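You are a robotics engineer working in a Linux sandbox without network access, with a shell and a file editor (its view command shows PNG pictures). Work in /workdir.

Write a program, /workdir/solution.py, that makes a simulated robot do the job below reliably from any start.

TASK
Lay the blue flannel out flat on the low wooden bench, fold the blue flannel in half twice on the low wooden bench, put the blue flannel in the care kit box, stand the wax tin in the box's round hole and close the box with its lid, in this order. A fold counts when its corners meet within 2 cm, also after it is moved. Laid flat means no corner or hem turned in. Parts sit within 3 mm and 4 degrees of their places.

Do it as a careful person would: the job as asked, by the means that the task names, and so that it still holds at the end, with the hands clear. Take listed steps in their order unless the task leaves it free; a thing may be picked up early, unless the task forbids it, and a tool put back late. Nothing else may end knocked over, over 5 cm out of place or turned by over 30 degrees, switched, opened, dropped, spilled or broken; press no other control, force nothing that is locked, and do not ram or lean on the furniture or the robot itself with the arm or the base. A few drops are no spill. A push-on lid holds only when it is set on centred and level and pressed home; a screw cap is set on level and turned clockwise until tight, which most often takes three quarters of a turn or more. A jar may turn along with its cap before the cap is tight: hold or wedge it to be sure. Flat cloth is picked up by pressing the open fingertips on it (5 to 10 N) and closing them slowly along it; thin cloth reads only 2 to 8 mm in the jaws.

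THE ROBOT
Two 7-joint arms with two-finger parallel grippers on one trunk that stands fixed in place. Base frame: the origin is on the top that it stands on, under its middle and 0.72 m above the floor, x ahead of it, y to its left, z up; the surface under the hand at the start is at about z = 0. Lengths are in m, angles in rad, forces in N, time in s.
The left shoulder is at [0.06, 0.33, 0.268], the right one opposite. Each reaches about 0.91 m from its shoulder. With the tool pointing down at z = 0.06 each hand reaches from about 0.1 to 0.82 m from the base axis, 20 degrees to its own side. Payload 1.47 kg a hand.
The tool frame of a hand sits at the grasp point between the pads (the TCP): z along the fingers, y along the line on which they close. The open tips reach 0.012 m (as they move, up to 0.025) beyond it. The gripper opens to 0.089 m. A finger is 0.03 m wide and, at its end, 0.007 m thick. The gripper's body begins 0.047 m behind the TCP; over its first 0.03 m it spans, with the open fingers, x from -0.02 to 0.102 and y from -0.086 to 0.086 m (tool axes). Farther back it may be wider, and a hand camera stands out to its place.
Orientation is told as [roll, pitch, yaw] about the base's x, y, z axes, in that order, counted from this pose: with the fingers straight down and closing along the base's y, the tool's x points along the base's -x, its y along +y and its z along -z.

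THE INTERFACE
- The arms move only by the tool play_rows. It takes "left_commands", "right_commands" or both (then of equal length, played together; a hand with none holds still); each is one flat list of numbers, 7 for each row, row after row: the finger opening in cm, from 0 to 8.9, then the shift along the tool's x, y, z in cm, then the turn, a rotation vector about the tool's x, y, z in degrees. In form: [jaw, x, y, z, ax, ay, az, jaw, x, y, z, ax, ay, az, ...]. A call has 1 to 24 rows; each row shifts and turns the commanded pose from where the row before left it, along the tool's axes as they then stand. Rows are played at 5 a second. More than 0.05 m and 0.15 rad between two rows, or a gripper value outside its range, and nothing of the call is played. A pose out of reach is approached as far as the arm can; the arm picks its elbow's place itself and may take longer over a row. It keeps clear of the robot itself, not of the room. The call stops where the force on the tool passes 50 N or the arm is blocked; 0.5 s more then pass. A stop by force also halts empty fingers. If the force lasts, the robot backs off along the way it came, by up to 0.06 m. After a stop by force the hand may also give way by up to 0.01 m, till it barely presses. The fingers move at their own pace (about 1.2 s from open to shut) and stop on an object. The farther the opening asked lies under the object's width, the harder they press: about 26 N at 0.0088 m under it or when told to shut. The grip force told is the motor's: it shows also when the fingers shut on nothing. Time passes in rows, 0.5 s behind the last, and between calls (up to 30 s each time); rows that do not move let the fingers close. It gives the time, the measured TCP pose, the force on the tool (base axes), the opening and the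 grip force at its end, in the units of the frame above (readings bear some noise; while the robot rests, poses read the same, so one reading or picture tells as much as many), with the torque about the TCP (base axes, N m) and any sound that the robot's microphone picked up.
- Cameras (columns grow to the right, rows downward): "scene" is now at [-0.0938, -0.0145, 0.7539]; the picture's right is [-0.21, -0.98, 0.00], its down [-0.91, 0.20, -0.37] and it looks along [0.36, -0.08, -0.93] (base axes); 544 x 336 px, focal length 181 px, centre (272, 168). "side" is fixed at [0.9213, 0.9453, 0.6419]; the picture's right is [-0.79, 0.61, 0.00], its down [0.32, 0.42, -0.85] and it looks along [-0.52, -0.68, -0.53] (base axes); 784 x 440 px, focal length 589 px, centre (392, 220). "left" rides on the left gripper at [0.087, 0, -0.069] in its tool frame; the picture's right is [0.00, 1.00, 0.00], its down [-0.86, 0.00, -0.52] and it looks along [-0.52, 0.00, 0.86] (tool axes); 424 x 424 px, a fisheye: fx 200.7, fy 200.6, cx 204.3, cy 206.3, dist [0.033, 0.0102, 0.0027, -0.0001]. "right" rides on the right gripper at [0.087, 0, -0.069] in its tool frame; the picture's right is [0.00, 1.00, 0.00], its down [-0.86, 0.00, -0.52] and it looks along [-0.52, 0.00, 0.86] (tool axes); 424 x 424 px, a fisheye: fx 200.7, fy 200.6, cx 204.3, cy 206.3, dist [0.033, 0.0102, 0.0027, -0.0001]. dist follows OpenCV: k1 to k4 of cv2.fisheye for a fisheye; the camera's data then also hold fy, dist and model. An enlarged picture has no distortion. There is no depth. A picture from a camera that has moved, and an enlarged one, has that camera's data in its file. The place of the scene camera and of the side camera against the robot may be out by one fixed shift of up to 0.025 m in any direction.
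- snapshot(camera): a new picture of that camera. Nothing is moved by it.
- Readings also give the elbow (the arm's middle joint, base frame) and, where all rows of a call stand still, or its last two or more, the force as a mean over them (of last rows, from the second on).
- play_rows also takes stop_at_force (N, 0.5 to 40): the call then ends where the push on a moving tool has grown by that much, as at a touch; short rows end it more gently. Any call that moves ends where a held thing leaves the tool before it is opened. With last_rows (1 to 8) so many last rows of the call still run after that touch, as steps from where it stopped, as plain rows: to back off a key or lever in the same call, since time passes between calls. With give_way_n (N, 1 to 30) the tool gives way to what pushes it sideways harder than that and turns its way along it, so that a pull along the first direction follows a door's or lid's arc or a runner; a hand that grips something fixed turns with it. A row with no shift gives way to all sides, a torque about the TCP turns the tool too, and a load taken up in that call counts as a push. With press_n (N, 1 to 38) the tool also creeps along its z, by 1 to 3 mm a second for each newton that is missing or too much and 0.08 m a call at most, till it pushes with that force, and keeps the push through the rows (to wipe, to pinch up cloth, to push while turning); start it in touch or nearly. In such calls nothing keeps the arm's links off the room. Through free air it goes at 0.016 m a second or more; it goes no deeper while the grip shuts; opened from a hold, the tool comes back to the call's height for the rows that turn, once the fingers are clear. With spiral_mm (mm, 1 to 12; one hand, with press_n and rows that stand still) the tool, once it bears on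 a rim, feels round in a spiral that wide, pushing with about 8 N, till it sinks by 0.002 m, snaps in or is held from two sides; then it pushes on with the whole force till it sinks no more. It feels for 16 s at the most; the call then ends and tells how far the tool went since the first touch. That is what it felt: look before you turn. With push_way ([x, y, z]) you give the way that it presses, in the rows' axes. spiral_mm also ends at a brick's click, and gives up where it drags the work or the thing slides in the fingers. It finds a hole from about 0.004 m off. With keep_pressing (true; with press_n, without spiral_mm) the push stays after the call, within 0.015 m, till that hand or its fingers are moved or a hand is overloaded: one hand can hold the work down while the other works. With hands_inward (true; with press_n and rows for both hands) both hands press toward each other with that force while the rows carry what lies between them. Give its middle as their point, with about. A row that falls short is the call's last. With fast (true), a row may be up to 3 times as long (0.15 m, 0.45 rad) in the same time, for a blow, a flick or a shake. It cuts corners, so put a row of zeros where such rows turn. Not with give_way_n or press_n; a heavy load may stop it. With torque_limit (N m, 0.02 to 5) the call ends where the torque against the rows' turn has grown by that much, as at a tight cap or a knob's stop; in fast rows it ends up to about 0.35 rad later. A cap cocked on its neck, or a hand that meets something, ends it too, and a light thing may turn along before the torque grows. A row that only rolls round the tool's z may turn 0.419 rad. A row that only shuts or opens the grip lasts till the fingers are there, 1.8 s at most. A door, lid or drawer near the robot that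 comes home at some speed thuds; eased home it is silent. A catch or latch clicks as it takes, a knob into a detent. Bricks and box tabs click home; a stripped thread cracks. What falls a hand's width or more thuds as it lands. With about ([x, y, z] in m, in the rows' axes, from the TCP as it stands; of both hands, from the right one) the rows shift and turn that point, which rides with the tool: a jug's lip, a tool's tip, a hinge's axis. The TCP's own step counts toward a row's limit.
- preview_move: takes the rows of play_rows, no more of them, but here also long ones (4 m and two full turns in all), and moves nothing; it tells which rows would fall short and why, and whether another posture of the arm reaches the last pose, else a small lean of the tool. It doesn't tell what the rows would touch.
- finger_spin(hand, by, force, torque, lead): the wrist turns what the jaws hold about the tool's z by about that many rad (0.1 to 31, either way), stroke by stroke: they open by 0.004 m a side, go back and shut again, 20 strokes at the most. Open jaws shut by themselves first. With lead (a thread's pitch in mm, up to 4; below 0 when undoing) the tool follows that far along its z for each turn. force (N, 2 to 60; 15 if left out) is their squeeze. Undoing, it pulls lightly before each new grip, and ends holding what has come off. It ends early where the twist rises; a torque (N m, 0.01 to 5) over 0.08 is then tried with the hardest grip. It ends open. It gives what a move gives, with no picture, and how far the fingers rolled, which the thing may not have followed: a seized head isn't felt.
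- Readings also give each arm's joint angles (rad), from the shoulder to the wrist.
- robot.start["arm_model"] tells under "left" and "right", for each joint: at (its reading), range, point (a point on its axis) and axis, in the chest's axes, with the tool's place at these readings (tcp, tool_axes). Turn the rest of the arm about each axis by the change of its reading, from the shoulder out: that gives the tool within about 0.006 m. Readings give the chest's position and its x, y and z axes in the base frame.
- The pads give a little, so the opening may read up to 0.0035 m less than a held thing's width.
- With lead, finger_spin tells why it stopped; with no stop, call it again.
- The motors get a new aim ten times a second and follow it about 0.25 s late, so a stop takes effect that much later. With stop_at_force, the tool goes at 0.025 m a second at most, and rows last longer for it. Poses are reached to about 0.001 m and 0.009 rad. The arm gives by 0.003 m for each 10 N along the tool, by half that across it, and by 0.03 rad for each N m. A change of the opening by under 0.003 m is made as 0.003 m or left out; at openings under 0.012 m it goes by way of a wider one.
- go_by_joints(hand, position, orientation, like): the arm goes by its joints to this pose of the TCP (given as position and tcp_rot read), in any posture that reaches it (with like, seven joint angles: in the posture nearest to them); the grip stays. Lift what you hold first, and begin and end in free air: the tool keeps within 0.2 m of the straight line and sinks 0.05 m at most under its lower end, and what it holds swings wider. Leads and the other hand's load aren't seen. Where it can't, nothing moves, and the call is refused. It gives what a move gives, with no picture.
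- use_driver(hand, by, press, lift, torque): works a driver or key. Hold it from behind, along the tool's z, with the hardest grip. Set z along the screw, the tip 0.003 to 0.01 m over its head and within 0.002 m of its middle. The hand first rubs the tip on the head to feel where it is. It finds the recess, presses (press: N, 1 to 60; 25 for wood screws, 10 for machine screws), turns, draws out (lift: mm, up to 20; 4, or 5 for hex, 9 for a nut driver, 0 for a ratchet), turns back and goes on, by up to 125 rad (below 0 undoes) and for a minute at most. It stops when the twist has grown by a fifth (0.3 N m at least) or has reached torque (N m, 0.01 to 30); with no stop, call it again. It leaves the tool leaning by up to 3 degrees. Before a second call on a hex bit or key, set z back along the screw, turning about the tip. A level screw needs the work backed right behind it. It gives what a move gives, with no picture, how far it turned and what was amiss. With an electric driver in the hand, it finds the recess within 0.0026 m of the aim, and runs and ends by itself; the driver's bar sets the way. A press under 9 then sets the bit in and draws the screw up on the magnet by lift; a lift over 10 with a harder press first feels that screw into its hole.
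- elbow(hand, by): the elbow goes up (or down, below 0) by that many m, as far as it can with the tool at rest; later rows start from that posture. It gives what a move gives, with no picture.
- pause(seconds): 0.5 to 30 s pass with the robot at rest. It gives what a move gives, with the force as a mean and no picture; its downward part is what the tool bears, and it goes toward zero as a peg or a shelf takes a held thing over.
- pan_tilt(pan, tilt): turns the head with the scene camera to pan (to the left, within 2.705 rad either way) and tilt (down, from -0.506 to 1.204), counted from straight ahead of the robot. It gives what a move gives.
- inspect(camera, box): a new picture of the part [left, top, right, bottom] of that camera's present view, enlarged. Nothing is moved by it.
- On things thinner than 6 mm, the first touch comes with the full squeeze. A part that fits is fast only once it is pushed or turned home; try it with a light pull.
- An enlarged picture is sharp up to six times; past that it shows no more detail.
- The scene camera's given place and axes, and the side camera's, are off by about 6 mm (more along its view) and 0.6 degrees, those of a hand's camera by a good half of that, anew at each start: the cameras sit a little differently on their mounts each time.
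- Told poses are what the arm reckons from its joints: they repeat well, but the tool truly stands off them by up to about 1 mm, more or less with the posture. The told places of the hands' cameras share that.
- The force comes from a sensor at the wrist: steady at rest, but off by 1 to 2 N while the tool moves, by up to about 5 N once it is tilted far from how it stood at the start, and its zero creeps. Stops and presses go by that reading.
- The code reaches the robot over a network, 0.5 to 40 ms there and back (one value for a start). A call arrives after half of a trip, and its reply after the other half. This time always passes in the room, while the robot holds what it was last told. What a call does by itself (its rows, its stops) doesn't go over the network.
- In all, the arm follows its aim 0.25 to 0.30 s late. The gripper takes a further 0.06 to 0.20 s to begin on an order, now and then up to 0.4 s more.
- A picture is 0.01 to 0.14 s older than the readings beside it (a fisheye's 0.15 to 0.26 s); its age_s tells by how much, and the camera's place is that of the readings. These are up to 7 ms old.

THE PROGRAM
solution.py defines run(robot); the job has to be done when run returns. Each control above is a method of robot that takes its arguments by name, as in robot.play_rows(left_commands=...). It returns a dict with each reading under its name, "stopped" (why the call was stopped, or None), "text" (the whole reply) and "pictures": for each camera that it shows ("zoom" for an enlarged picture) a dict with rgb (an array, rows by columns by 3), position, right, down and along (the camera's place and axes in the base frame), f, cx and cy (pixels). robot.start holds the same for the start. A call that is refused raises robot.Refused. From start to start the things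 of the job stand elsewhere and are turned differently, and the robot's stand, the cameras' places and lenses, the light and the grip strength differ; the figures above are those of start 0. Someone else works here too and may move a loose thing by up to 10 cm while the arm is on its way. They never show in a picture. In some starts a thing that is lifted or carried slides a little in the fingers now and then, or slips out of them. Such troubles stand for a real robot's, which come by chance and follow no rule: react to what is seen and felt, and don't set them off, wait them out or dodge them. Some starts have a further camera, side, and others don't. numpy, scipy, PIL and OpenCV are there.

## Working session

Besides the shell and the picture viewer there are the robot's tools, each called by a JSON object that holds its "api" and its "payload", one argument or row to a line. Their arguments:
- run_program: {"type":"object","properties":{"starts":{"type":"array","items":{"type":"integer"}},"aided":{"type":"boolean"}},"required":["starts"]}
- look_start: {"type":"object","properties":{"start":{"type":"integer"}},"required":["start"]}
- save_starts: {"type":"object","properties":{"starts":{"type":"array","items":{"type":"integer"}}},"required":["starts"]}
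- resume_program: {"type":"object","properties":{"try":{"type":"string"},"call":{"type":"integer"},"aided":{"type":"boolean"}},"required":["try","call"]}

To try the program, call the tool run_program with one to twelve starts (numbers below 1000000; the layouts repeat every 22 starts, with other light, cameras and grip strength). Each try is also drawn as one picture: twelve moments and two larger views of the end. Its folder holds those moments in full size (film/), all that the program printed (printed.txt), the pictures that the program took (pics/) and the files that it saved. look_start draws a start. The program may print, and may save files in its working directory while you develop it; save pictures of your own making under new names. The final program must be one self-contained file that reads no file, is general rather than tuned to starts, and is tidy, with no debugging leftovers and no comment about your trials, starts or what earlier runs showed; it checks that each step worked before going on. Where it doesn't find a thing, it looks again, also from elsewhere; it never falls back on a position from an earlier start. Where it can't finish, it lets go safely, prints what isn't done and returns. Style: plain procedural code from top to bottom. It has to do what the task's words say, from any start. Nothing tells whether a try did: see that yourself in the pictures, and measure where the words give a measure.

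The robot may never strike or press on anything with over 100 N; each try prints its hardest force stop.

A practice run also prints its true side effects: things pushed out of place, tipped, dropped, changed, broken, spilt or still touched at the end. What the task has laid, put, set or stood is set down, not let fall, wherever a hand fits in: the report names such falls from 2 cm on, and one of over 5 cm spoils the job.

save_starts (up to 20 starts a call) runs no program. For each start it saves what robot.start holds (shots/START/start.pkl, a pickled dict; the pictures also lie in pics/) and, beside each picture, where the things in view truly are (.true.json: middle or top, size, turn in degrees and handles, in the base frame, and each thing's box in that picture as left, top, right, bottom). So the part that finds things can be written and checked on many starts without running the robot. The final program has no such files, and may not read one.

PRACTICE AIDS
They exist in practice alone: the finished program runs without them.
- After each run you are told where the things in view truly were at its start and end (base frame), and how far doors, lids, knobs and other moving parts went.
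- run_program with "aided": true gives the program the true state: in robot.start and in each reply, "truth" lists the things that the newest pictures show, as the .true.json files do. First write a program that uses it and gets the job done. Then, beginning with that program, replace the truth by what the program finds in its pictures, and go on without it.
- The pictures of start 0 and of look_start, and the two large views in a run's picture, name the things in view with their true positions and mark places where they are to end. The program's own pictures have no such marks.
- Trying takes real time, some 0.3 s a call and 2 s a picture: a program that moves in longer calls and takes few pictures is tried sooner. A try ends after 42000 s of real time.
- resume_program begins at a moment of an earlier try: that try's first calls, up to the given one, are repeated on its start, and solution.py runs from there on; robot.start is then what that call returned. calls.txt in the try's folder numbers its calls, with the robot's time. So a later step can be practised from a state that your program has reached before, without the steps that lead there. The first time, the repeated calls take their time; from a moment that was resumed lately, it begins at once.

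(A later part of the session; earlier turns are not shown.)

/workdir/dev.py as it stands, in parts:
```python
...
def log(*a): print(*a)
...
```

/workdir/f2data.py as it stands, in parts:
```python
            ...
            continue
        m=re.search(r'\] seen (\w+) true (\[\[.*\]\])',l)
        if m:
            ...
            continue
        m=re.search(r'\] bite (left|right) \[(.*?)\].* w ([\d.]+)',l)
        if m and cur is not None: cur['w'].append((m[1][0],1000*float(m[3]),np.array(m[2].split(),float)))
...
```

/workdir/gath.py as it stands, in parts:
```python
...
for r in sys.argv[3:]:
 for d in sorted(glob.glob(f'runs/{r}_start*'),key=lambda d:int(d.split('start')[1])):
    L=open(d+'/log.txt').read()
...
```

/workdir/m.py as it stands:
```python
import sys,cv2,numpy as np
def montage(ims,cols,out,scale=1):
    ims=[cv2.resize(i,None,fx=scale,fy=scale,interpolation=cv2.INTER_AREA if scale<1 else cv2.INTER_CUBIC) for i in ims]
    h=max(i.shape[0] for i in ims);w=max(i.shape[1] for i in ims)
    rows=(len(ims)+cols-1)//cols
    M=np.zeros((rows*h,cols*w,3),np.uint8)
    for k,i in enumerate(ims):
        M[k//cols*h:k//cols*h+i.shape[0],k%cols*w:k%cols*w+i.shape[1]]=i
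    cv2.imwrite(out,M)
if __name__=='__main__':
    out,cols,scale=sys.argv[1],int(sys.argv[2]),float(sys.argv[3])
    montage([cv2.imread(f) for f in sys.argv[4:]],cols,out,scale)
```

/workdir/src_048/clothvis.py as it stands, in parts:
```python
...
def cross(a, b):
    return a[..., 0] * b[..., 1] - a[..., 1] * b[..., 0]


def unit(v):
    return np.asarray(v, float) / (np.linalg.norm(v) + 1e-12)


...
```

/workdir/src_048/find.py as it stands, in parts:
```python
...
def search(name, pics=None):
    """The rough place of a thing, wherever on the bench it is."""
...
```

```bash
cd /workdir; for r in 046 047 048; do for d in $(ls -d runs/${r}_start* | sort -t t -k3 -n); do if sed -n '/STAT/,$p' $d/log.txt | grep -q "peel[-0-9]"; then echo "== $d"; sed -n '/STAT/,$p' $d/log.txt | grep -B1 -A3 "peel[-0-9]" | sed 's/sym[-0-9,]*//g' | cut -c1-220; grep "seen" $d/log.txt | tail -1 | cut -c1-200; fi; done; done; cat seq.py
```

```text
== runs/046_start0
   g51 l3.5/r3.5  l3.5/r3.2 
 248s sNone a0.28 [40] o0.28 z18: 0(-6 9 z1) 1(20 -20 z1) 2(-5 2 z1) 3(-8 9 z4) askew0.0/1.1 peel-78/100 skim p3.5 z6.3 l6.1 skim p2.5 z6.7 l4.8 skim p1.5 z7.3 l5.1 skim p1.5 z6.6 l4.5 skim p3.5 z7.4 r0.0 skim p5.5 z6.1 
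 402s sNone a0.21 [73] o0.21 z55: askew0.0/1.1 peel103/124 skim p3.5 z5.1 l3.5 skim p2.5 z7.1 l1.9 skim p3.5 z4.3 r2.9 span156 
 478s sNone a0.78 [148 189 234 238] o0.76 z36: pair(lx* rx)drag90 tease lx(22,42):70 
 506s sNone a0.83 [198 208 240 280] o0.81 z29: hem0 240 lx:95/rx:38 !! the flannel would not lie as it should
[ 506.2  5225] seen None true [[0.294, -0.019, 0.003], [0.555, 0.082, 0.008], [0.403, 0.268, 0.001], [0.227, 0.178, 0.001]] 0.81 0.029
== runs/046_start1
   g44 l11.2/r4.8  !! the fingers got a poor bite 
 388s sNone a0.51 [2 7] o0.50 z17: askew0.0/0.0 peel131/242 skim p3.5 z2.6 l0.3 skim p5.5 z2.2 l2.6 skim p3.5 z3.0 r8.3 skim p2.5 z2.9 r0.0 skim p4.5 z3.0 r2.6 span262 
 485s sNone a0.93 D-5/-1 [267 270 288 291] o0.91 z17: hem0 291 lx:48/rx:29 
 505s sNone a0.96 D-8/-7 [271 284 291 295] o0.94 z15: hem1 273 lx:41/rx:0 
 525s sNone a0.97 D25/24 [273 288 293 293] o0.95 z14: hem2 273 l1:0/rx:41 !! the flannel would not lie as it should
[ 524.8  4519] seen None true [[0.382, 0.024, 0.001], [0.552, 0.238, 0.001], [0.347, 0.44, 0.001], [0.16, 0.215, 0.001]] 0.95 0.014
== runs/046_start6
 236s sNone a0.86 D39/40 [246 262 272 285] o0.85 z23: refused !! stopped in row 3 (left hand): the arm was blocked (arm near the other arm);  
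 280s sNone a0.95 D20/19 [273 280 290 292] o0.94 z13: askew0.0/0.0 peel-38/225 skim p3.5 z1.9 l3.5 skim p2.5 z2.6 l2.5 skim p3.5 z1.8 r0.0 skim p5.5 z1.6 r1.5 skim p7.5 z1.6 r2.5 span245 
 368s sNone a0.92 D28/25 [250 284 286 293] o0.91 z23: hem0 284 lx:45/rx:69 
 388s sNone a0.99 D12/11 [284 293 294 295] o0.99 z11: hem1 284 lx:35/rx:0 
 410s s0 a1.00 D14/13 [289 290 293 296] o0.99 z8: diag 13 in45 pull8.8 
--
   g44 l12.0/r6.0  !! the fingers got a poor bite 
 582s sNone a0.51 [ 3 13] o0.50 z17: askew0.0/0.0 peel28/244 skim p3.5 z2.7 l7.3 skim p2.5 z3.1 l2.0 skim p3.5 z2.5 r0.0 skim p5.5 z2.4 r2.7 span264 !! the flannel would not lie as it should
[ 582.0  4704] seen None true [[0.59, 0.006, 0.006], [0.459, 0.249, 0.003], [0.46, 0.251, 0.001], [0.591, -0.006, 0.001]] 0.5 0.017
== runs/046_start11
   g54 l4.5/r4.5  l4.0/r4.5 
 269s sNone a0.28 [26] o0.28 z27: 0(9 0 z1) 1(7 -11 z1) 2(-6 1 z2) 3(-9 10 z4) askew0.0/1.1 peel-180/101 skim p3.5 z6.8 l2.0 skim p3.5 z6.2 r2.7 span109 
 324s sNone a0.48 [  9 167 276 281] o0.47 z23: askew0.0/0.0 peel39/242 skim p3.5 z1.7 l1.5 skim p5.5 z1.3 l2.5 skim p3.5 z4.3 r2.5 span262 
 385s sNone a0.86 [228 262 289 293] o0.85 z27: hem0 302 lx:81/rx:81 
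 410s sNone a0.96 D-22/-15 [259 289 292 294] o0.96 z14: hem1 266 lx:45/rx:45 
 431s s0 a1.01 D-0/0 [291 292 293 298] o0.99 z6: way-156 turn68 tip0.35 l2.7/r4.5  l2.7/r2.5 
--
   g54 l4.5/r4.5  l4.5/r4.0 
 518s sNone a0.28 [23] o0.28 z26: 0(7 -4 z3) 1(9 -6 z4) 2(-9 9 z1) 3(-8 2 z1) askew0.0/1.1 peel-71/99 skim p3.5 z7.1 l2.5 skim p3.5 z7.2 r2.5 span107 !! the flannel would not lie as it should
[ 517.7  4840] seen None true [[0.523, -0.057, 0.003], [0.522, -0.059, 0.004], [0.531, -0.038, 0.001], [0.525, -0.041, 0.001]] 0.28 0.026
== runs/046_start12
   g57 l4.0/r3.6  l4.0/r3.6 
 278s sNone a0.28 [28] o0.27 z19: 0(1 7 z3) 1(13 -13 z2) 2(-10 2 z2) 3(-3 4 z6) askew0.0/1.1 peel178/103 skim p3.5 z7.2 l2.9 skim p3.5 z6.2 r4.0 skim p2.5 z6.5 r2.9 span99 
 346s sNone a0.47 [ 58 142 142 167] o0.45 z34: askew0.0/1.1 peel37/227 skim p3.5 z1.3 l2.9 skim p3.5 z3.5 r2.9 span235 
 402s sNone a0.93 D11/12 [257 272 285 292] o0.91 z18: hem0 290 lx:61/rx:61 
 423s s0 a1.00 D8/5 [286 292 292 293] o0.98 z11: diag 31 in45 pull5.9 
 444s s0 a1.01 D0/-4 [292 292 292 294] o0.99 z8: way-154 turn-15 tip0.35 l2.9/r3.2  l2.9/r2.9 
 483s s1 a0.52 [ 4 26] o0.51 z15: hem l way99 turn-15 tip0.55 !! the hands have no room to fold 
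 500s sNone a0.54 [ 4 26] o0.51 z15: askew0.0/0.0 peel26/250 skim p3.5 z2.6 l7.9 skim p2.5 z2.4 l1.6 skim p4.5 z1.9 l3.2 skim p3.5 z2.1 l2.9 skim p3.5 z2.8 r3.2 skim p2.5 z2.9 r2.9 span270 !! the flannel would not lie as
[ 499.9  4812] seen None true [[0.448, 0.212, 0.002], [0.431, 0.192, 0.001], [0.572, -0.05, 0.002], [0.572, -0.054, 0.004]] 0.51 0.015
== runs/046_start14
   g54 l4.9/r3.0  l4.6/r3.0 
 299s sNone a0.29 [37] o0.28 z22: 0(8 -7 z1) 1(5 -3 z1) 2(-19 17 z9) 3(6 -7 z7) askew0.0/1.1 peel-171/110 skim p3.5 z7.0 l0.0 skim p5.5 z6.4 l2.7 skim p3.5 z6.5 r0.0 skim p5.5 z5.7 r0.0 skim p7.5 z5.8 r0.0 skim p9.5 z5.1
 412s sNone a0.51 [ 94 143 270 271] o0.50 z30: askew0.0/1.1 peel36/224 skim p3.5 z1.6 l3.0 skim p3.5 z1.9 r2.3 span232 
 471s sNone a0.93 D-23/-5 [251 279 282 290] o0.91 z19: hem0 284 lx:55/rx:55 
 490s s0 a1.01 D0/3 [293 293 296 298] o0.99 z6: way127 turn-7 tip0.35 l2.7/r2.7  l2.7/r2.7 
 530s s1 a0.52 [2 6] o0.52 z11: hem r way-9 turn-45 tip0.55 
   g54 l3.4/r6.5  l3.4/r5.3 
 568s sNone a0.28 [23] o0.28 z21: 0(7 -4 z1) 1(8 -6 z3) 2(-6 11 z6) 3(-9 -1 z1) askew0.0/1.1 peel174/101 skim p3.5 z6.5 l5.3 skim p2.5 z7.2 l2.7 skim p3.5 z6.7 r0.0 skim p5.5 z6.7 r1.9 !! stopped in row 3 (right hand): t
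[ 568.2  5511] seen None true [[0.363, -0.001, 0.001], [0.362, 0.001, 0.003], [0.374, -0.018, 0.006], [0.378, -0.007, 0.001]] 0.28 0.021
== runs/046_start22
   g57 l3.9/r6.0  l3.9/r4.4 
 294s sNone a0.28 [29] o0.27 z21: 0(-5 5 z2) 1(17 -9 z1) 2(-9 1 z1) 3(-3 3 z8) askew0.0/1.1 peel176/93 skim p3.5 z7.8 l2.8 skim p3.5 z6.1 r2.3 span101 
 349s sNone a0.48 [11 27] o0.48 z18: askew0.0/1.1 peel34/234 skim p3.5 z2.5 l0.0 skim p5.5 z2.3 l2.8 skim p3.5 z2.7 r2.8 span254 
 415s sNone a0.91 D42/26 [252 264 267 280] o0.89 z19: hem0 278 lx:64/rx:64 
 433s sNone a1.00 D37/23 [279 281 282 290] o1.00 z17: hem1 283 lx:35/rx:35 
 452s sNone a1.00 D17/6 [281 289 290 292] o0.98 z16: hem2 288 lx:32/rx:32 
[ 571.6  5270] seen 2 true [[0.323, 0.119, 0.019], [0.327, 0.096, 0.012], [0.319, 0.109, 0.001], [0.329, 0.108, 0.006]] 0.27 0.027
== runs/046_start23
   g54 l3.5/r4.0  l3.5/r4.0 
 260s sNone a0.29 [45] o0.29 z16: 0(-6 11 z1) 1(22 -21 z1) 2(-6 -2 z2) 3(-9 11 z4) askew0.0/1.1 peel-90/102 skim p3.5 z6.5 l0.0 skim p5.5 z6.5 l3.5 skim p4.5 z5.9 l2.4 skim p3.5 z4.4 r3.3 skim p2.5 z3.8 r2.9 span98 
 371s sNone a0.24 [78] o0.24 z37: askew0.0/1.1 peel-29/88 skim p3.5 z6.7 l2.9 skim p3.5 z5.6 r4.0 skim p2.5 z6.5 r3.3 skim p1.5 z7.1 r9.2 skim p1.5 z6.2 r4.4 span84 
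 456s sNone a0.26 [54] o0.27 z32: askew0.0/1.1 peel132/98 skim p3.5 z6.6 l0.0 skim p5.5 z6.4 l3.3 skim p4.5 z6.2 l3.5 skim p3.5 z6.5 l3.3 skim p3.5 z5.3 r0.0 skim p5.5 z5.1 r0.0 skim p7.5 z4.7 r2.4 span94 !! the flannel 
[ 456.2  5094] seen None true [[0.412, 0.023, 0.002], [0.415, 0.024, 0.001], [0.437, 0.071, 0.003], [0.453, 0.039, 0.006]] 0.27 0.032
== runs/047_start1
 170s s0 a1.01 D-1/-2 [289 292 294 295] o0.99 z7: way-51 turn-7 tip0.35 score l2.9 hem[285 289 295 290] z10 l2.9/r2.9  l2.9/r2.9 
 234s sNone a0.54 [16 35] o0.53 z16: askew0.0/0.0 peel129/246 skim p3.5 z1.9 l0.6 skim p4.5 z1.8 l2.9 skim p3.5 z2.2 r3.5 skim p3.0 z2.8 r3.2 skim p2.5 z2.6 r4.5 skim p2.0 z3.2 r6.7 span254 !! the flannel would not lie a
[ 234.3  1293] seen None true [[0.249, 0.083, 0.001], [0.469, 0.281, 0.001], [0.501, 0.268, 0.001], [0.26, 0.095, 0.003]] 0.53 0.016
== runs/047_start2
 206s s0 a1.01 D1/1 [289 293 294 297] o1.00 z6: way-55 turn-15 tip0.35 score l2.8 hem[283 289 294 293] z10 l3.2/r2.8  l2.8/r2.8 
 270s sNone a0.54 [16 33] o0.53 z15: askew0.0/0.0 peel126/246 skim p3.5 z1.9 l2.1 skim p3.5 z2.4 r2.8 span254 !! the flannel would not lie as it should
[ 270.4  1653] seen None true [[0.246, 0.073, 0.001], [0.478, 0.256, 0.001], [0.507, 0.241, 0.002], [0.257, 0.084, 0.002]] 0.53 0.015
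== runs/047_start3
   in8 p11 l3.2/r3.6  l3.2/r2.9 
 322s sNone a0.31 [84] o0.30 z30: 0(-18 26 z1) 1(-30 31 z8) 2(25 -31 z1) 3(23 -27 z2) askew0.0/1.1 peel-8/97 skim p3.5 z6.1 l0.8 skim p4.5 z5.8 l1.6 skim p5.5 z6.1 l1.2 skim p6.5 z5.7 l6.0 skim p3.5 z3.7 r3.2 span105 !! 
[ 322.2  2142] seen None true [[0.355, 0.021, 0.001], [0.366, 0.014, 0.008], [0.321, 0.084, 0.001], [0.322, 0.08, 0.002]] 0.3 0.03
== runs/047_start5
 172s s0 a1.00 D-3/-3 [292 293 294 296] o0.98 z7: way-53 turn-7 tip0.35 score l2.9 hem[287 290 296 290] z8 l3.2/r2.9  l2.9/r2.9 
 235s sNone a0.53 [11 30] o0.53 z15: askew0.0/0.0 peel128/245 skim p3.5 z1.7 l1.3 skim p4.5 z1.7 l3.5 skim p4.0 z1.9 l3.2 skim p3.5 z2.0 l2.6 skim p3.5 z2.3 r2.9 span265 !! the flannel would not lie as it should
[ 235.2  1424] seen None true [[0.218, 0.057, 0.001], [0.443, 0.247, 0.001], [0.47, 0.234, 0.004], [0.226, 0.065, 0.003]] 0.53 0.015
== runs/047_start11
 162s s0 a1.00 D1/0 [288 294 296 297] o1.00 z7: way-64 turn-22 tip0.35 score l2.7 hem[276 289 298 293] z10 l3.2/r2.7  l2.7/r2.7 
 224s sNone a0.56 [24 30] o0.56 z11: askew0.0/0.0 peel116/250 skim p3.5 z1.9 l1.5 skim p4.5 z1.1 l0.0 skim p5.5 z0.9 l3.2 skim p5.0 z1.1 l3.5 skim p3.5 z2.5 r0.0 skim p4.5 z2.4 r2.5 span270 !! the flannel would not lie a
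[ 224.5  1297] seen None true [[0.223, 0.129, 0.001], [0.492, 0.253, 0.001], [0.504, 0.232, 0.002], [0.237, 0.102, 0.003]] 0.56 0.011
== runs/047_start13
 174s s0 a1.02 D-2/-3 [291 293 295 297] o1.00 z6: way-52 turn-7 tip0.35 score l2.9 hem[281 290 298 291] z10 l2.9/r2.3  l2.9/r2.3 
 237s sNone a0.56 [21 31] o0.55 z12: askew0.0/0.0 peel128/246 skim p3.5 z2.4 l0.4 skim p4.5 z1.3 l0.8 skim p5.5 z1.5 l2.9 skim p3.5 z2.0 r1.2 skim p4.5 z1.9 r0.4 skim p5.5 z1.6 r0.0 skim p6.5 z1.8 r0.8 !! the fingers cau
[ 236.9  1364] seen None true [[0.233, 0.073, 0.001], [0.471, 0.248, 0.001], [0.485, 0.232, 0.002], [0.251, 0.048, 0.003]] 0.55 0.012
== runs/048_start1
   d10 r0.30 l3.8/r3.8  l3.8/r3.8 
 262s sNone a0.28 [23] o0.27 z28: 0(9 1 z2) 1(6 -7 z1) 2(-14 2 z1) 3(-1 5 z6) askew0.0/1.1 peel171/106 skim l2.9/r2.9 span114 !! the flannel would not lie as it should
[ 262.1  1753] seen None true [[0.39, 0.13, 0.002], [0.393, 0.122, 0.001], [0.413, 0.129, 0.001], [0.401, 0.133, 0.006]] 0.27 0.028
== runs/048_start5
 180s s0 a1.00 D1/0 [291 293 294 297] o1.00 z6: way-53 turn-7 tip0.35 l2.9/r2.9  l2.9/r2.9 
 221s sNone a0.53 [17 32] o0.54 z15: askew0.0/0.0 peel127/246 skim l2.6/r2.6 span254 !! the flannel would not lie as it should
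[ 220.6  1448] seen None true [[0.218, 0.06, 0.001], [0.444, 0.247, 0.001], [0.474, 0.235, 0.004], [0.229, 0.072, 0.005]] 0.54 0.015
== runs/048_start11
   d13 r0.20 l4.0 l4.5/r2.7  l4.5/r2.7 
 258s sNone a0.28 [22] o0.26 z35: 0(10 -1 z3) 1(3 -5 z2) 2(-5 -5 z1) 3(-8 10 z3) askew0.0/1.1 peel173/97 skim l2.5/r2.7 span93 !! the flannel would not lie as it should
[ 258.1  1784] seen None true [[0.378, 0.145, 0.003], [0.385, 0.14, 0.002], [0.393, 0.139, 0.001], [0.398, 0.154, 0.003]] 0.26 0.035
"""seq.py rundir t0 t1 tagregex cols height : montage of pictures in a time window"""
exec(open('/workdir/dev.py').read())
import re
ims=[]
for spec in sys.argv[4:]:
    d,t0,t1=spec.split(':'); d='runs/'+d.replace('_','_start')
    for e in events(d):
        if float(t0)<=e['clock']<=float(t1) and re.fullmatch(sys.argv[1],e['tag']):
            im=cv2.imread(e['file']); im=(255*(im/255.)**0.55).astype(np.uint8) if e['tag']=='gathered' else im; H=int(sys.argv[3])
            if e['camera']=='side' and im.shape[1]>im.shape[0]*1.4: c=(im.shape[1]-int(im.shape[0]*1.4))//2; im=im[:,c:im.shape[1]-c]
            im=cv2.resize(im,(int(im.shape[1]*H/im.shape[0]),H),interpolation=cv2.INTER_AREA); ims.append(label(im,'%s %.0f %s'%(d[14:],e['clock'],e['tag'])))
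n=int(sys.argv[2]); rows=[np.hstack(ims[k:k+n]) for k in range(0,len(ims),n)]; W=max(r.shape[1] for r in rows)
cv2.imwrite('/tmp/a.png',np.vstack([np.pad(r,((0,0),(0,W-r.shape[1]),(0,0))) for r in rows])); print(len(ims))
```

```bash
cd /workdir; python3 seq.py 'zoom|taut' 4 300 048_5:175:400 047_1:220:400 047_11:220:400 047_2:260:400; tail -12 runs/048_start5/log.txt | cut -c1-250 | head -3; grep -n "taut true\|span\|work place" runs/048_start5/log.txt runs/047_start1/log.txt runs/047_start11/log.txt | cut -c1-250
```

```text
9
  File "solution.py", line 1979, in pack_flannel
    raise Trouble("the flannel would not lie as it should")
<run_path>.Trouble: the flannel would not lie as it should
runs/048_start5/log.txt:14:[  45.6   183] work place [0.36 0.12] [0.7071 0.7071] room 0.023018173402535563 arms 0.048123948306302955
runs/048_start5/log.txt:15:[  45.6   184] work place [0.36 0.12] [0.7071 0.7071] room 0.023018173402535563 arms 0.048123948306302955
runs/048_start5/log.txt:19:[  83.2   348] work place [0.36 0.12] [0.7071 0.7071] room 0.023018173402535563 arms 0.048123948306302955
runs/048_start5/log.txt:22:[ 120.4   769] span 0.24500000000008398 [ 0.25 -0.07  0.18  0.14  1.56]
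runs/048_start5/log.txt:23:[ 120.4   771] taut true [[0.387, -0.14, 0.022], [0.608, 0.029, 0.011], [0.618, 0.061, 0.273], [0.42, -0.128, 0.263]] 0.29 0.1
runs/048_start5/log.txt:58:[ 220.6  1448] work place [0.36 0.12] [0.7071 0.7071] room 0.023018173402535563 arms 0.048123948306302955
runs/048_start5/log.txt:63:[ 242.3  1627] span 0.2535768718751829 [0.35 3.11]
runs/048_start5/log.txt:64:[ 242.3  1628] taut true [[0.461, 0.004, 0.149], [0.595, 0.039, 0.309], [0.647, 0.058, 0.337], [0.432, -0.133, 0.33]] 0.351 0.26
runs/048_start5/log.txt:76: 70s sNone a0.30 [ 48 111] o0.30 z55: pair(l2* r3)drag0 (60,46)z-0.2 l3.2 (42,60)z0.5 r2.6 span245 
runs/048_start5/log.txt:80: 221s sNone a0.53 [17 32] o0.54 z15: askew0.0/0.0 peel127/246 skim l2.6/r2.6 span254 !! the flannel would not lie as it should
runs/047_start1/log.txt:14:[  43.7   153] work place [0.39 0.15] [0.7071 0.7071] room 0.027211099722243046 arms 0.036023867380463925
runs/047_start1/log.txt:15:[  43.7   153] work place [0.39 0.15] [0.7071 0.7071] room 0.027211099722243046 arms 0.036023867380463925
runs/047_start1/log.txt:19:[  80.8   304] work place [0.39 0.15] [0.7071 0.7071] room 0.027211099722243046 arms 0.036023867380463925
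runs/047_start1/log.txt:22:[ 114.5   558] span 0.25700000000008394 [0.21 0.39 0.28 0.32 0.25 0.28 2.09]
runs/047_start1/log.txt:23:[ 114.5   559] taut true [[0.447, -0.116, 0.007], [0.647, 0.071, 0.013], [0.653, 0.096, 0.275], [0.445, -0.113, 0.276]] 0.289 0.06
runs/047_start1/log.txt:62:[ 234.3  1293] work place [0.39 0.15] [0.7071 0.7071] room 0.027211099722243046 arms 0.036023867380463925
runs/047_start1/log.txt:69:[ 344.6  2735] span 0.2544021103805728 [-0.11  1.48]
runs/047_start1/log.txt:70:[ 344.6  2737] taut true [[0.459, -0.126, 0.337], [0.527, 0.017, 0.132], [0.67, 0.092, 0.339], [0.466, -0.114, 0.337]] 0.351 0.18
runs/047_start1/log.txt:82: 67s sNone a0.36 [ 90 121 157 189] o0.36 z59: pair(l2* r3)drag0 (60,54)z0.1 l2.6 (60,60)z0.0 r2.6 span257 
runs/047_start1/log.txt:86: 234s sNone a0.54 [16 35] o0.53 z16: askew0.0/0.0 peel129/246 skim p3.5 z1.9 l0.6 skim p4.5 z1.8 l2.9 skim p3.5 z2.2 r3.5 skim p3.0 z2.8 r3.2 skim p2.5 z2.6 r4.5 skim p2.0 z3.2 r6.7 span254 !! the flannel would not lie as i
runs/047_start11/log.txt:14:[  40.3   142] work place [0.4  0.16] [0.7071 0.7071] room 0.01516096165933739 arms 0.030519336454507218
runs/047_start11/log.txt:18:[  67.4   260] work place [0.4  0.16] [0.7071 0.7071] room 0.01516096165933739 arms 0.030519336454507218
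runs/047_start11/log.txt:21:[ 107.4   576] span 0.262000000000084 [-0.14  0.   -0.18 -0.04 -0.25 -0.18  0.11  2.47]
runs/047_start11/log.txt:22:[ 107.4   578] taut true [[0.456, -0.107, 0.008], [0.655, 0.082, 0.014], [0.666, 0.108, 0.275], [0.454, -0.104, 0.277]] 0.29 0.05
runs/047_start11/log.txt:61:[ 224.5  1297] work place [0.4  0.16] [0.7071 0.7071] room 0.01516096165933739 arms 0.030519336454507218
runs/047_start11/log.txt:68:[ 341.8  2463] span 0.26957764322951683 [-0.28  0.11  4.07]
runs/047_start11/log.txt:69:[ 341.8  2465] taut true [[0.54, 0.059, 0.154], [0.673, 0.111, 0.33], [0.692, 0.107, 0.356], [0.478, -0.105, 0.341]] 0.356 0.23
runs/047_start11/log.txt:81: 55s sNone a0.38 [103 104] o0.39 z47: pair(l2* r3)drag0 (60,60)z-0.4 l2.5 (60,60)z0.3 r2.7 span262 
runs/047_start11/log.txt:85: 224s sNone a0.56 [24 30] o0.56 z11: askew0.0/0.0 peel116/250 skim p3.5 z1.9 l1.5 skim p4.5 z1.1 l0.0 skim p5.5 z0.9 l3.2 skim p5.0 z1.1 l3.5 skim p3.5 z2.5 r0.0 skim p4.5 z2.4 r2.5 span270 !! the flannel would not lie as 
```

View /tmp/a.png

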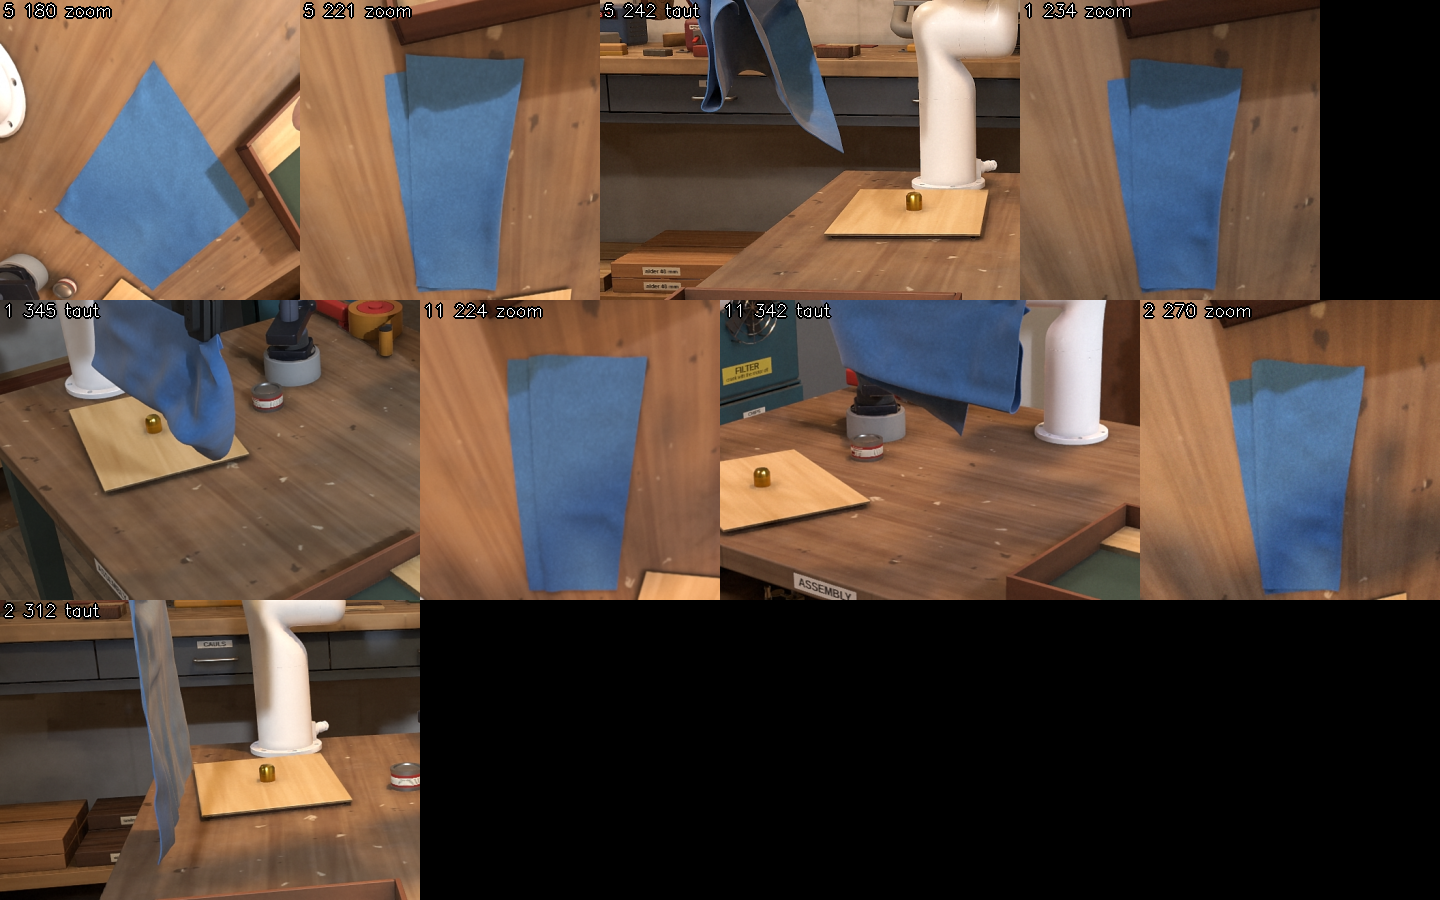

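View /workdir/runs/048_start5/film.png

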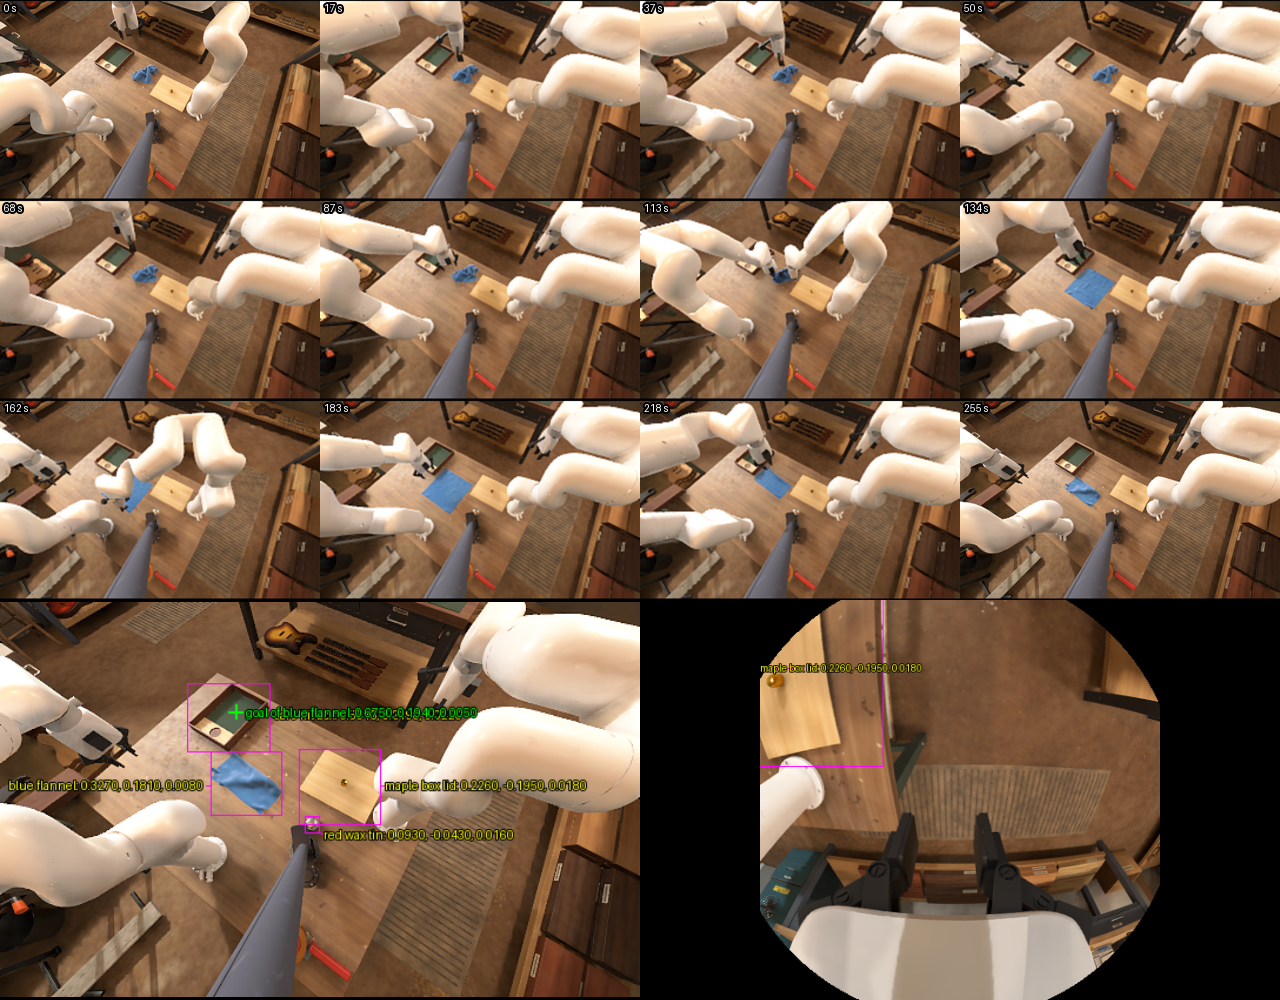

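```bash
cd /workdir; cat > f1data.py <<'E'
exec(open('/workdir/dev.py').read())
import re,ast
for r in sys.argv[1:]:
 for d in sorted(glob.glob(f'runs/{r}_start*'),key=lambda d:int(d.split('start')[1])):
    txt=open(d+'/log.txt').read(); flat=None; g={}; shape=''
    for l in txt[:txt.find('STAT')].split('\n'):
        if 'shape' in l: sh=l.split('shape')[1]
        m=re.search(r'\] seen (\w+) true (\[\[.*\]\])',l)
        if m:
            oc=np.array(ast.literal_eval(m[2]))
            if flat is not None and len(g)==2:
                a,b=g['left'][0],g['right'][0]; u=unit(a-b); s=1000*cross(u,flat[:,:2]-a); t=(flat[:,:2]-b)@u
                dd=np.sort(np.linalg.norm(oc[:,None]-oc[None],axis=-1)[np.triu_indices(4,1)])*1000
                out=[]
                for ends,h in ((np.argsort(t)[2:],'left'),(np.argsort(t)[:2],'right')):
                    ends=sorted(ends); out.append('%s %d:%4.0f %d:%4.0f w%.1f'%(h[0],ends[0],abs(s[ends[0]]),ends[1],abs(s[ends[1]]),g[h][1]*1000))
                print(d[5:].ljust(12),l[1:7],' | '.join(out),'res %2.0f %2.0f'%(dd[0],dd[1]),'z',(flat[:,2]*1000).astype(int),shape[12:42])
            flat=oc if m[1]=='0' else None; g={}; shape=sh
        m=re.search(r'\] bite (left|right) \[(.*?)\].* w ([\d.]+)',l)
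        if m and flat is not None:
            p=np.array(m[2].split(),float)
            if p[2]<0.01: g[m[1]]=(p[:2],float(m[3]))
E
python3 f1data.py 039 040 043 044 045 046 048
```

```text
039_start2    311.8 l 1: 147 2: 144 w2.8 | r 0: 149 3: 148 w2.8 res  2  3 z [2 2 1 1]  [0.2907 0.2952 0.2965 0.2999]
039_start3    262.4 l 1: 147 2: 143 w2.9 | r 0: 149 3: 148 w2.9 res  2  5 z [1 2 1 1]  [0.2917 0.295  0.2976 0.3009]
039_start6    242.6 l 1: 145 2: 145 w2.7 | r 0: 148 3: 147 w2.7 res  2  4 z [3 2 1 1]  [0.2903 0.2928 0.2951 0.2981]
039_start9    223.6 l 1: 147 2: 144 w2.9 | r 0: 149 3: 145 w2.9 res  2  4 z [1 2 1 1]  [0.2889 0.2915 0.2915 0.2971]
039_start10   340.1 l 1: 144 2: 149 w4.0 | r 0: 143 3: 149 w2.7 res  2 12 z [8 1 2 2]  [0.2922 0.2923 0.2971 0.2977]
039_start13   214.0 l 1: 146 2: 144 w2.9 | r 0: 149 3: 146 w2.9 res  1  5 z [1 2 1 1]  [0.2926 0.2937 0.2942 0.3002]
039_start16   250.9 l 1: 148 2: 144 w3.3 | r 0: 149 3: 141 w2.7 res  3 17 z [ 1  2  1 12]  [0.2923 0.2928 0.2969 0.2979]
039_start17   237.4 l 1: 145 2: 144 w2.6 | r 0: 146 3: 148 w2.6 res  3  5 z [5 2 1 1]  [0.2899 0.2961 0.2967 0.3001]
039_start18   224.1 l 1: 147 2: 143 w2.8 | r 0: 147 3: 147 w2.8 res  2  3 z [7 3 1 1]  [0.2904 0.2947 0.2958 0.298 ]
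039_start19   180.7 l 1: 147 2: 143 w2.7 | r 0: 149 3: 145 w2.7 res  2  7 z [1 2 1 1]  [0.29   0.2935 0.2946 0.2985]
039_start21   182.9 l 1: 147 2: 141 w2.9 | r 0: 146 3: 148 w2.9 res  2  4 z [9 2 1 1]  [0.2889 0.2926 0.2943 0.2965]
040_start2    241.4 l 1: 147 2: 142 w2.8 | r 0: 148 3: 147 w2.8 res  3  5 z [2 2 1 1]  [0.288  0.2924 0.296  0.2991]
040_start3    252.0 l 1: 145 2: 146 w3.2 | r 0: 148 3: 148 w2.9 res  2  3 z [1 2 1 1]  [0.2943 0.2957 0.2986 0.2994]
040_start6    351.9 l 1: 142 2: 149 w4.5 | r 0: 139 3: 152 w3.2 res 15 34 z [1 1 3 1]  [0.2886 0.2919 0.2929 0.2962]
040_start9    225.3 l 1: 147 2: 147 w2.3 | r 0: 148 3: 146 w2.3 res  4  5 z [1 2 1 1]  [0.2916 0.2927 0.297  0.2972]
040_start10   246.4 l 1: 148 2: 144 w2.7 | r 0: 148 3: 146 w2.7 res  2  5 z [1 2 1 2]  [0.291  0.2922 0.2927 0.2978]
040_start13   200.9 l 1: 147 2: 143 w3.2 | r 0: 148 3: 146 w2.9 res  8 17 z [1 2 1 1]  [0.2907 0.2923 0.2944 0.2995]
040_start15   329.8 l 1: 148 2: 145 w2.3 | r 0: 149 3: 143 w2.8 res  5 18 z [ 1  2  1 16]  [0.2934 0.2944 0.2952 0.2953]
040_start17   266.2 l 1: 147 2: 142 w2.6 | r 0: 146 3: 148 w2.6 res  4  6 z [5 2 1 1]  [0.2879 0.2947 0.296  0.2995]
040_start18   211.8 l 1: 147 2: 144 w2.8 | r 0: 148 3: 148 w2.8 res  1  5 z [6 3 1 1]  [0.2912 0.2948 0.2955 0.2997]
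040_start19   188.1 l 1: 146 2: 142 w2.7 | r 0: 150 3: 146 w2.7 res  2  4 z [1 2 1 1]  [0.2899 0.2937 0.2939 0.2987]
040_start21   183.0 l 1: 146 2: 140 w2.9 | r 0: 146 3: 147 w2.9 res  2  7 z [11  2  1  1]  [0.287  0.2936 0.294  0.2966]
043_start3    397.8 l 1: 146 2: 143 w2.9 | r 0: 148 3: 149 w2.9 res  4 10 z [1 1 7 2]  [0.2939 0.2958 0.296  0.3005]
043_start4    283.4 l 1: 146 2: 142 w3.2 | r 0: 147 3: 149 w2.9 res  4  5 z [2 2 1 2]  [0.2885 0.2934 0.2956 0.2974]
043_start8    211.6 l 1: 148 2: 145 w3.2 | r 0: 150 3: 146 w2.7 res  4  6 z [1 2 1 3]  [0.2916 0.292  0.2956 0.2963]
043_start10   410.3 l 1: 149 2: 145 w2.7 | r 0: 149 3: 146 w2.4 res  3  4 z [1 1 1 3]  [0.2926 0.2946 0.2955 0.2956]
043_start13   208.5 l 1: 147 2: 143 w2.9 | r 0: 148 3: 146 w2.9 res  4  5 z [2 2 1 2]  [0.2915 0.2945 0.2956 0.2963]
043_start15   300.5 l 1: 148 2: 143 w2.8 | r 0: 150 3: 148 w2.8 res  5  7 z [1 1 1 3]  [0.2907 0.2925 0.2977 0.2988]
043_start16   419.3 l 1: 144 2: 148 w2.7 | r 0: 150 3: 145 w2.7 res  5  6 z [1 1 1 9]  [0.2915 0.2943 0.2967 0.2982]
043_start19   287.1 l 1: 148 2: 144 w2.7 | r 0: 149 3: 145 w2.7 res  4  9 z [2 2 8 4]  [0.2949 0.2957 0.2958 0.2963]
043_start20   382.9 l 1: 149 2: 143 w2.8 | r 0: 149 3: 141 w2.8 res  8 10 z [1 3 5 4]  [0.2871 0.2906 0.2918 0.2927]
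044_start2    311.2 l 1: 144 2: 151 w3.2 | r 0: 149 3: 146 w2.8 res  2  3 z [ 1  1  1 11]  [0.2919 0.2962 0.2993 0.2995]
044_start3    254.4 l 1: 146 2: 149 w2.9 | r 0: 149 3: 147 w2.4 res  4  7 z [1 1 1 4]  [0.2956 0.2961 0.2988 0.3006]
044_start9    227.1 l 1: 148 2: 143 w2.9 | r 0: 149 3: 147 w2.9 res  2 18 z [1 2 1 1]  [0.2872 0.2908 0.2941 0.2962]
044_start10   256.9 l 1: 148 2: 144 w2.7 | r 0: 148 3: 145 w2.7 res  2  4 z [2 2 1 1]  [0.2905 0.2909 0.2925 0.2989]
044_start13   214.1 l 1: 146 2: 146 w2.9 | r 0: 149 3: 145 w2.9 res  2  5 z [2 2 1 1]  [0.2933 0.2933 0.2944 0.2983]
044_start16   214.0 l 1: 150 2: 144 w2.7 | r 0: 149 3: 146 w2.7 res  2  2 z [4 2 1 2]  [0.2933 0.2942 0.2956 0.2968]
044_start17   319.3 l 1: 147 2: 142 w2.6 | r 0: 148 3: 139 w2.6 res 28 30 z [ 2  1  1 16]  [0.2874 0.2891 0.2946 0.2969]
044_start18   203.1 l 1: 146 2: 145 w2.8 | r 0: 148 3: 148 w2.8 res  2  5 z [8 3 2 1]  [0.2922 0.2962 0.2983 0.2995]
044_start19   212.8 l 1: 146 2: 143 w2.7 | r 0: 148 3: 147 w2.7 res  4  4 z [2 2 1 2]  [0.2895 0.2936 0.2953 0.2975]
044_start20   212.4 l 1: 147 2: 144 w2.8 | r 0: 150 3: 146 w2.8 res  3  5 z [2 3 1 2]  [0.2913 0.2928 0.293  0.298 ]
044_start21   251.8 l 1: 145 2: 149 w2.9 | r 0: 145 3: 148 w2.9 res  6  7 z [1 2 1 7]  [0.2913 0.2917 0.2926 0.2968]
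045_start2    245.2 l 1: 147 2: 143 w2.8 | r 0: 147 3: 148 w2.8 res  3  4 z [2 2 1 1]  [0.2891 0.2935 0.2968 0.2991]
045_start3    251.9 l 1: 147 2: 150 w2.9 | r 0: 149 3: 148 w2.9 res  4  6 z [1 1 1 4]  [0.2961 0.2966 0.2985 0.2997]
045_start4    214.5 l 1: 147 2: 140 w2.9 | r 0: 148 3: 147 w2.9 res  2  4 z [2 2 1 1]  [0.2875 0.2934 0.2937 0.2986]
045_start8    292.2 l 1: 150 2: 145 w2.7 | r 0: 150 3: 142 w2.7 res  9 10 z [1 2 1 9]  [0.2909 0.2927 0.2941 0.2952]
045_start9    232.4 l 1: 145 2: 144 w2.9 | r 0: 148 3: 147 w2.9 res  2  5 z [1 2 1 1]  [0.2891 0.2921 0.2935 0.2985]
045_start10   265.4 l 1: 147 2: 144 w2.7 | r 0: 150 3: 146 w2.7 res  2  4 z [2 2 1 1]  [0.2899 0.2925 0.2927 0.2979]
045_start13   214.2 l 1: 147 2: 141 w2.9 | r 0: 149 3: 144 w2.9 res  2  4 z [1 2 1 1]  [0.2889 0.2926 0.2932 0.2983]
045_start13   544.0 l 1: 146 2: 148 w2.9 | r 0: 150 3: 147 w3.2 res  2  2 z [2 2 1 1]  [0.2938 0.2955 0.2968 0.2985]
045_start16   210.0 l 1: 147 2: 144 w3.3 | r 0: 149 3: 144 w2.7 res  2  6 z [1 2 1 1]  [0.2914 0.2917 0.2933 0.298 ]
045_start16   550.6 l 1: 149 2: 145 w2.7 | r 0: 150 3: 146 w2.7 res  2  3 z [1 1 1 3]  [0.2932 0.2944 0.2954 0.2969]
045_start18   230.6 l 1: 146 2: 144 w2.8 | r 0: 146 3: 147 w2.8 res  2  4 z [8 3 1 1]  [0.2908 0.2948 0.2951 0.2981]
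045_start19   179.7 l 1: 146 2: 145 w2.7 | r 0: 149 3: 147 w2.7 res  4  6 z [1 2 1 1]  [0.2919 0.2932 0.2949 0.2997]
045_start20   217.9 l 1: 147 2: 144 w2.8 | r 0: 149 3: 144 w2.8 res  2  7 z [3 2 1 1]  [0.2902 0.2906 0.2924 0.2971]
045_start21   169.6 l 1: 146 2: 139 w2.9 | r 0: 147 3: 148 w2.9 res  2  4 z [7 2 1 2]  [0.2868 0.294  0.2946 0.2969]
046_start0    208.0 l 1: 145 2: 143 w2.9 | r 0: 145 3: 148 w2.9 res  1  4 z [5 2 1 1]  [0.2884 0.2945 0.2957 0.296 ]
046_start1    216.7 l 1: 147 2: 145 w5.1 | r 0: 149 3: 147 w2.9 res 275 283 z [1 2 1 1]  [0.2907 0.2934 0.2953 0.3011]
046_start1    321.7 l 1: 146 2: 144 w2.9 | r 0: 148 3: 148 w3.2 res  2  5 z [1 2 1 1]  [0.2911 0.2957 0.2971 0.3002]
046_start5    218.4 l 1: 149 2: 141 w2.9 | r 0: 149 3: 145 w2.9 res 262 278 z [3 2 1 8]  [0.2902 0.2934 0.2961 0.3001]
046_start5    374.9 l 1: 143 2: 148 w2.9 | r 0: 146 3: 146 w2.6 res  2  7 z [1 1 1 8]  [0.2894 0.2923 0.2949 0.2988]
046_start6    513.3 l 1: 143 2: 150 w2.7 | r 0: 147 3: 149 w2.7 res  2  5 z [1 1 1 3]  [0.2919 0.2931 0.2968 0.297 ]
046_start7    206.8 l 1: 146 2: 145 w2.6 | r 0: 148 3: 147 w2.6 res  2  4 z [4 2 1 1]  [0.2922 0.2953 0.2963 0.301 ]
046_start11   226.2 l 1: 147 2: 143 w3.2 | r 0: 149 3: 148 w2.7 res  1  6 z [1 2 1 1]  [0.2893 0.2936 0.2952 0.2985]
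046_start11   478.2 l 0: 149 3: 145 w2.7 | r 1: 147 2: 145 w4.5 res  3  6 z [2 1 0 2]  [0.2925 0.2932 0.2932 0.2957]
046_start12   221.7 l 1: 147 2: 145 w2.9 | r 0: 149 3: 147 w2.9 res  2  7 z [3 2 3 1]  [0.2926 0.2929 0.295  0.2962]
046_start12   483.0 l 0: 147 1: 144 w2.9 | r 2: 148 3: 146 w3.2 res  4 26 z [1 8 2 1]  [0.293  0.2947 0.2953 0.2959]
046_start14   203.4 l 1: 147 2: 143 w3.4 | r 0: 147 3: 146 w2.7 res 278 289 z [2 2 1 1]  [0.2902 0.2935 0.2954 0.2984]
046_start14   265.3 l 1: 146 2: 146 w2.7 | r 0: 148 3: 145 w2.7 res  1  6 z [1 2 1 1]  [0.2909 0.2918 0.2965 0.2971]
046_start14   530.1 l 0: 149 3: 144 w2.7 | r 1: 149 2: 146 w2.7 res  2  6 z [1 1 5 1]  [0.2929 0.294  0.2989 0.2998]
046_start15   299.5 l 1: 149 2: 142 w2.8 | r 0: 151 3: 145 w2.8 res  3  6 z [1 2 1 2]  [0.2889 0.2934 0.2958 0.3   ]
046_start17   238.7 l 1: 147 2: 142 w2.6 | r 0: 147 3: 148 w2.6 res  2  4 z [3 2 1 1]  [0.2884 0.2955 0.2955 0.2984]
046_start22   229.2 l 1: 148 2: 148 w2.8 | r 0: 148 3: 148 w2.8 res  2  3 z [6 2 1 1]  [0.2943 0.2958 0.2973 0.2982]
046_start22   535.0 l 0: 147 1: 141 w2.8 | r 2: 144 3: 141 w2.8 res  4 22 z [ 5 16  1  1]  [0.2846 0.2885 0.2924 0.2953]
046_start23   218.5 l 1: 148 2: 141 w2.9 | r 0: 149 3: 146 w2.4 res  2  4 z [1 2 1 1]  [0.288  0.2924 0.2933 0.2974]
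048_start1    216.9 l 1: 146 2: 141 w2.9 | r 0: 150 3: 148 w2.9 res  2  6 z [1 2 1 3]  [0.2885 0.2929 0.2982 0.2997]
048_start4    214.0 l 1: 146 2: 142 w2.3 | r 0: 148 3: 148 w2.9 res  2  4 z [3 2 1 1]  [0.2885 0.293  0.2962 0.2983]
048_start5    220.6 l 1: 150 2: 141 w2.9 | r 0: 150 3: 147 w2.9 res 17 32 z [2 2 2 3]  [0.2915 0.2923 0.2954 0.2957]
048_start8    210.8 l 1: 146 2: 145 w3.2 | r 0: 148 3: 141 w2.7 res  6  7 z [1 2 1 4]  [0.2921 0.2921 0.2922 0.298 ]
048_start9    209.5 l 1: 147 2: 143 w2.9 | r 0: 147 3: 146 w2.9 res  2  4 z [1 2 1 1]  [0.2882 0.2915 0.2923 0.2966]
048_start11   210.8 l 1: 146 2: 145 w2.7 | r 0: 149 3: 147 w2.7 res  3  5 z [1 2 1 2]  [0.2906 0.2934 0.2938 0.2986]
048_start13   209.8 l 1: 146 2: 145 w2.9 | r 0: 148 3: 144 w2.9 res  2  5 z [1 2 1 1]  [0.2913 0.2933 0.2934 0.2974]
048_start16   224.4 l 1: 148 2: 141 w2.7 | r 0: 148 3: 147 w2.7 res  3  4 z [5 2 1 3]  [0.2885 0.2951 0.2981 0.2987]
048_start19   184.5 l 1: 147 2: 143 w2.7 | r 0: 148 3: 147 w2.7 res  1  6 z [1 2 1 1]  [0.2911 0.2911 0.2934 0.2985]
```

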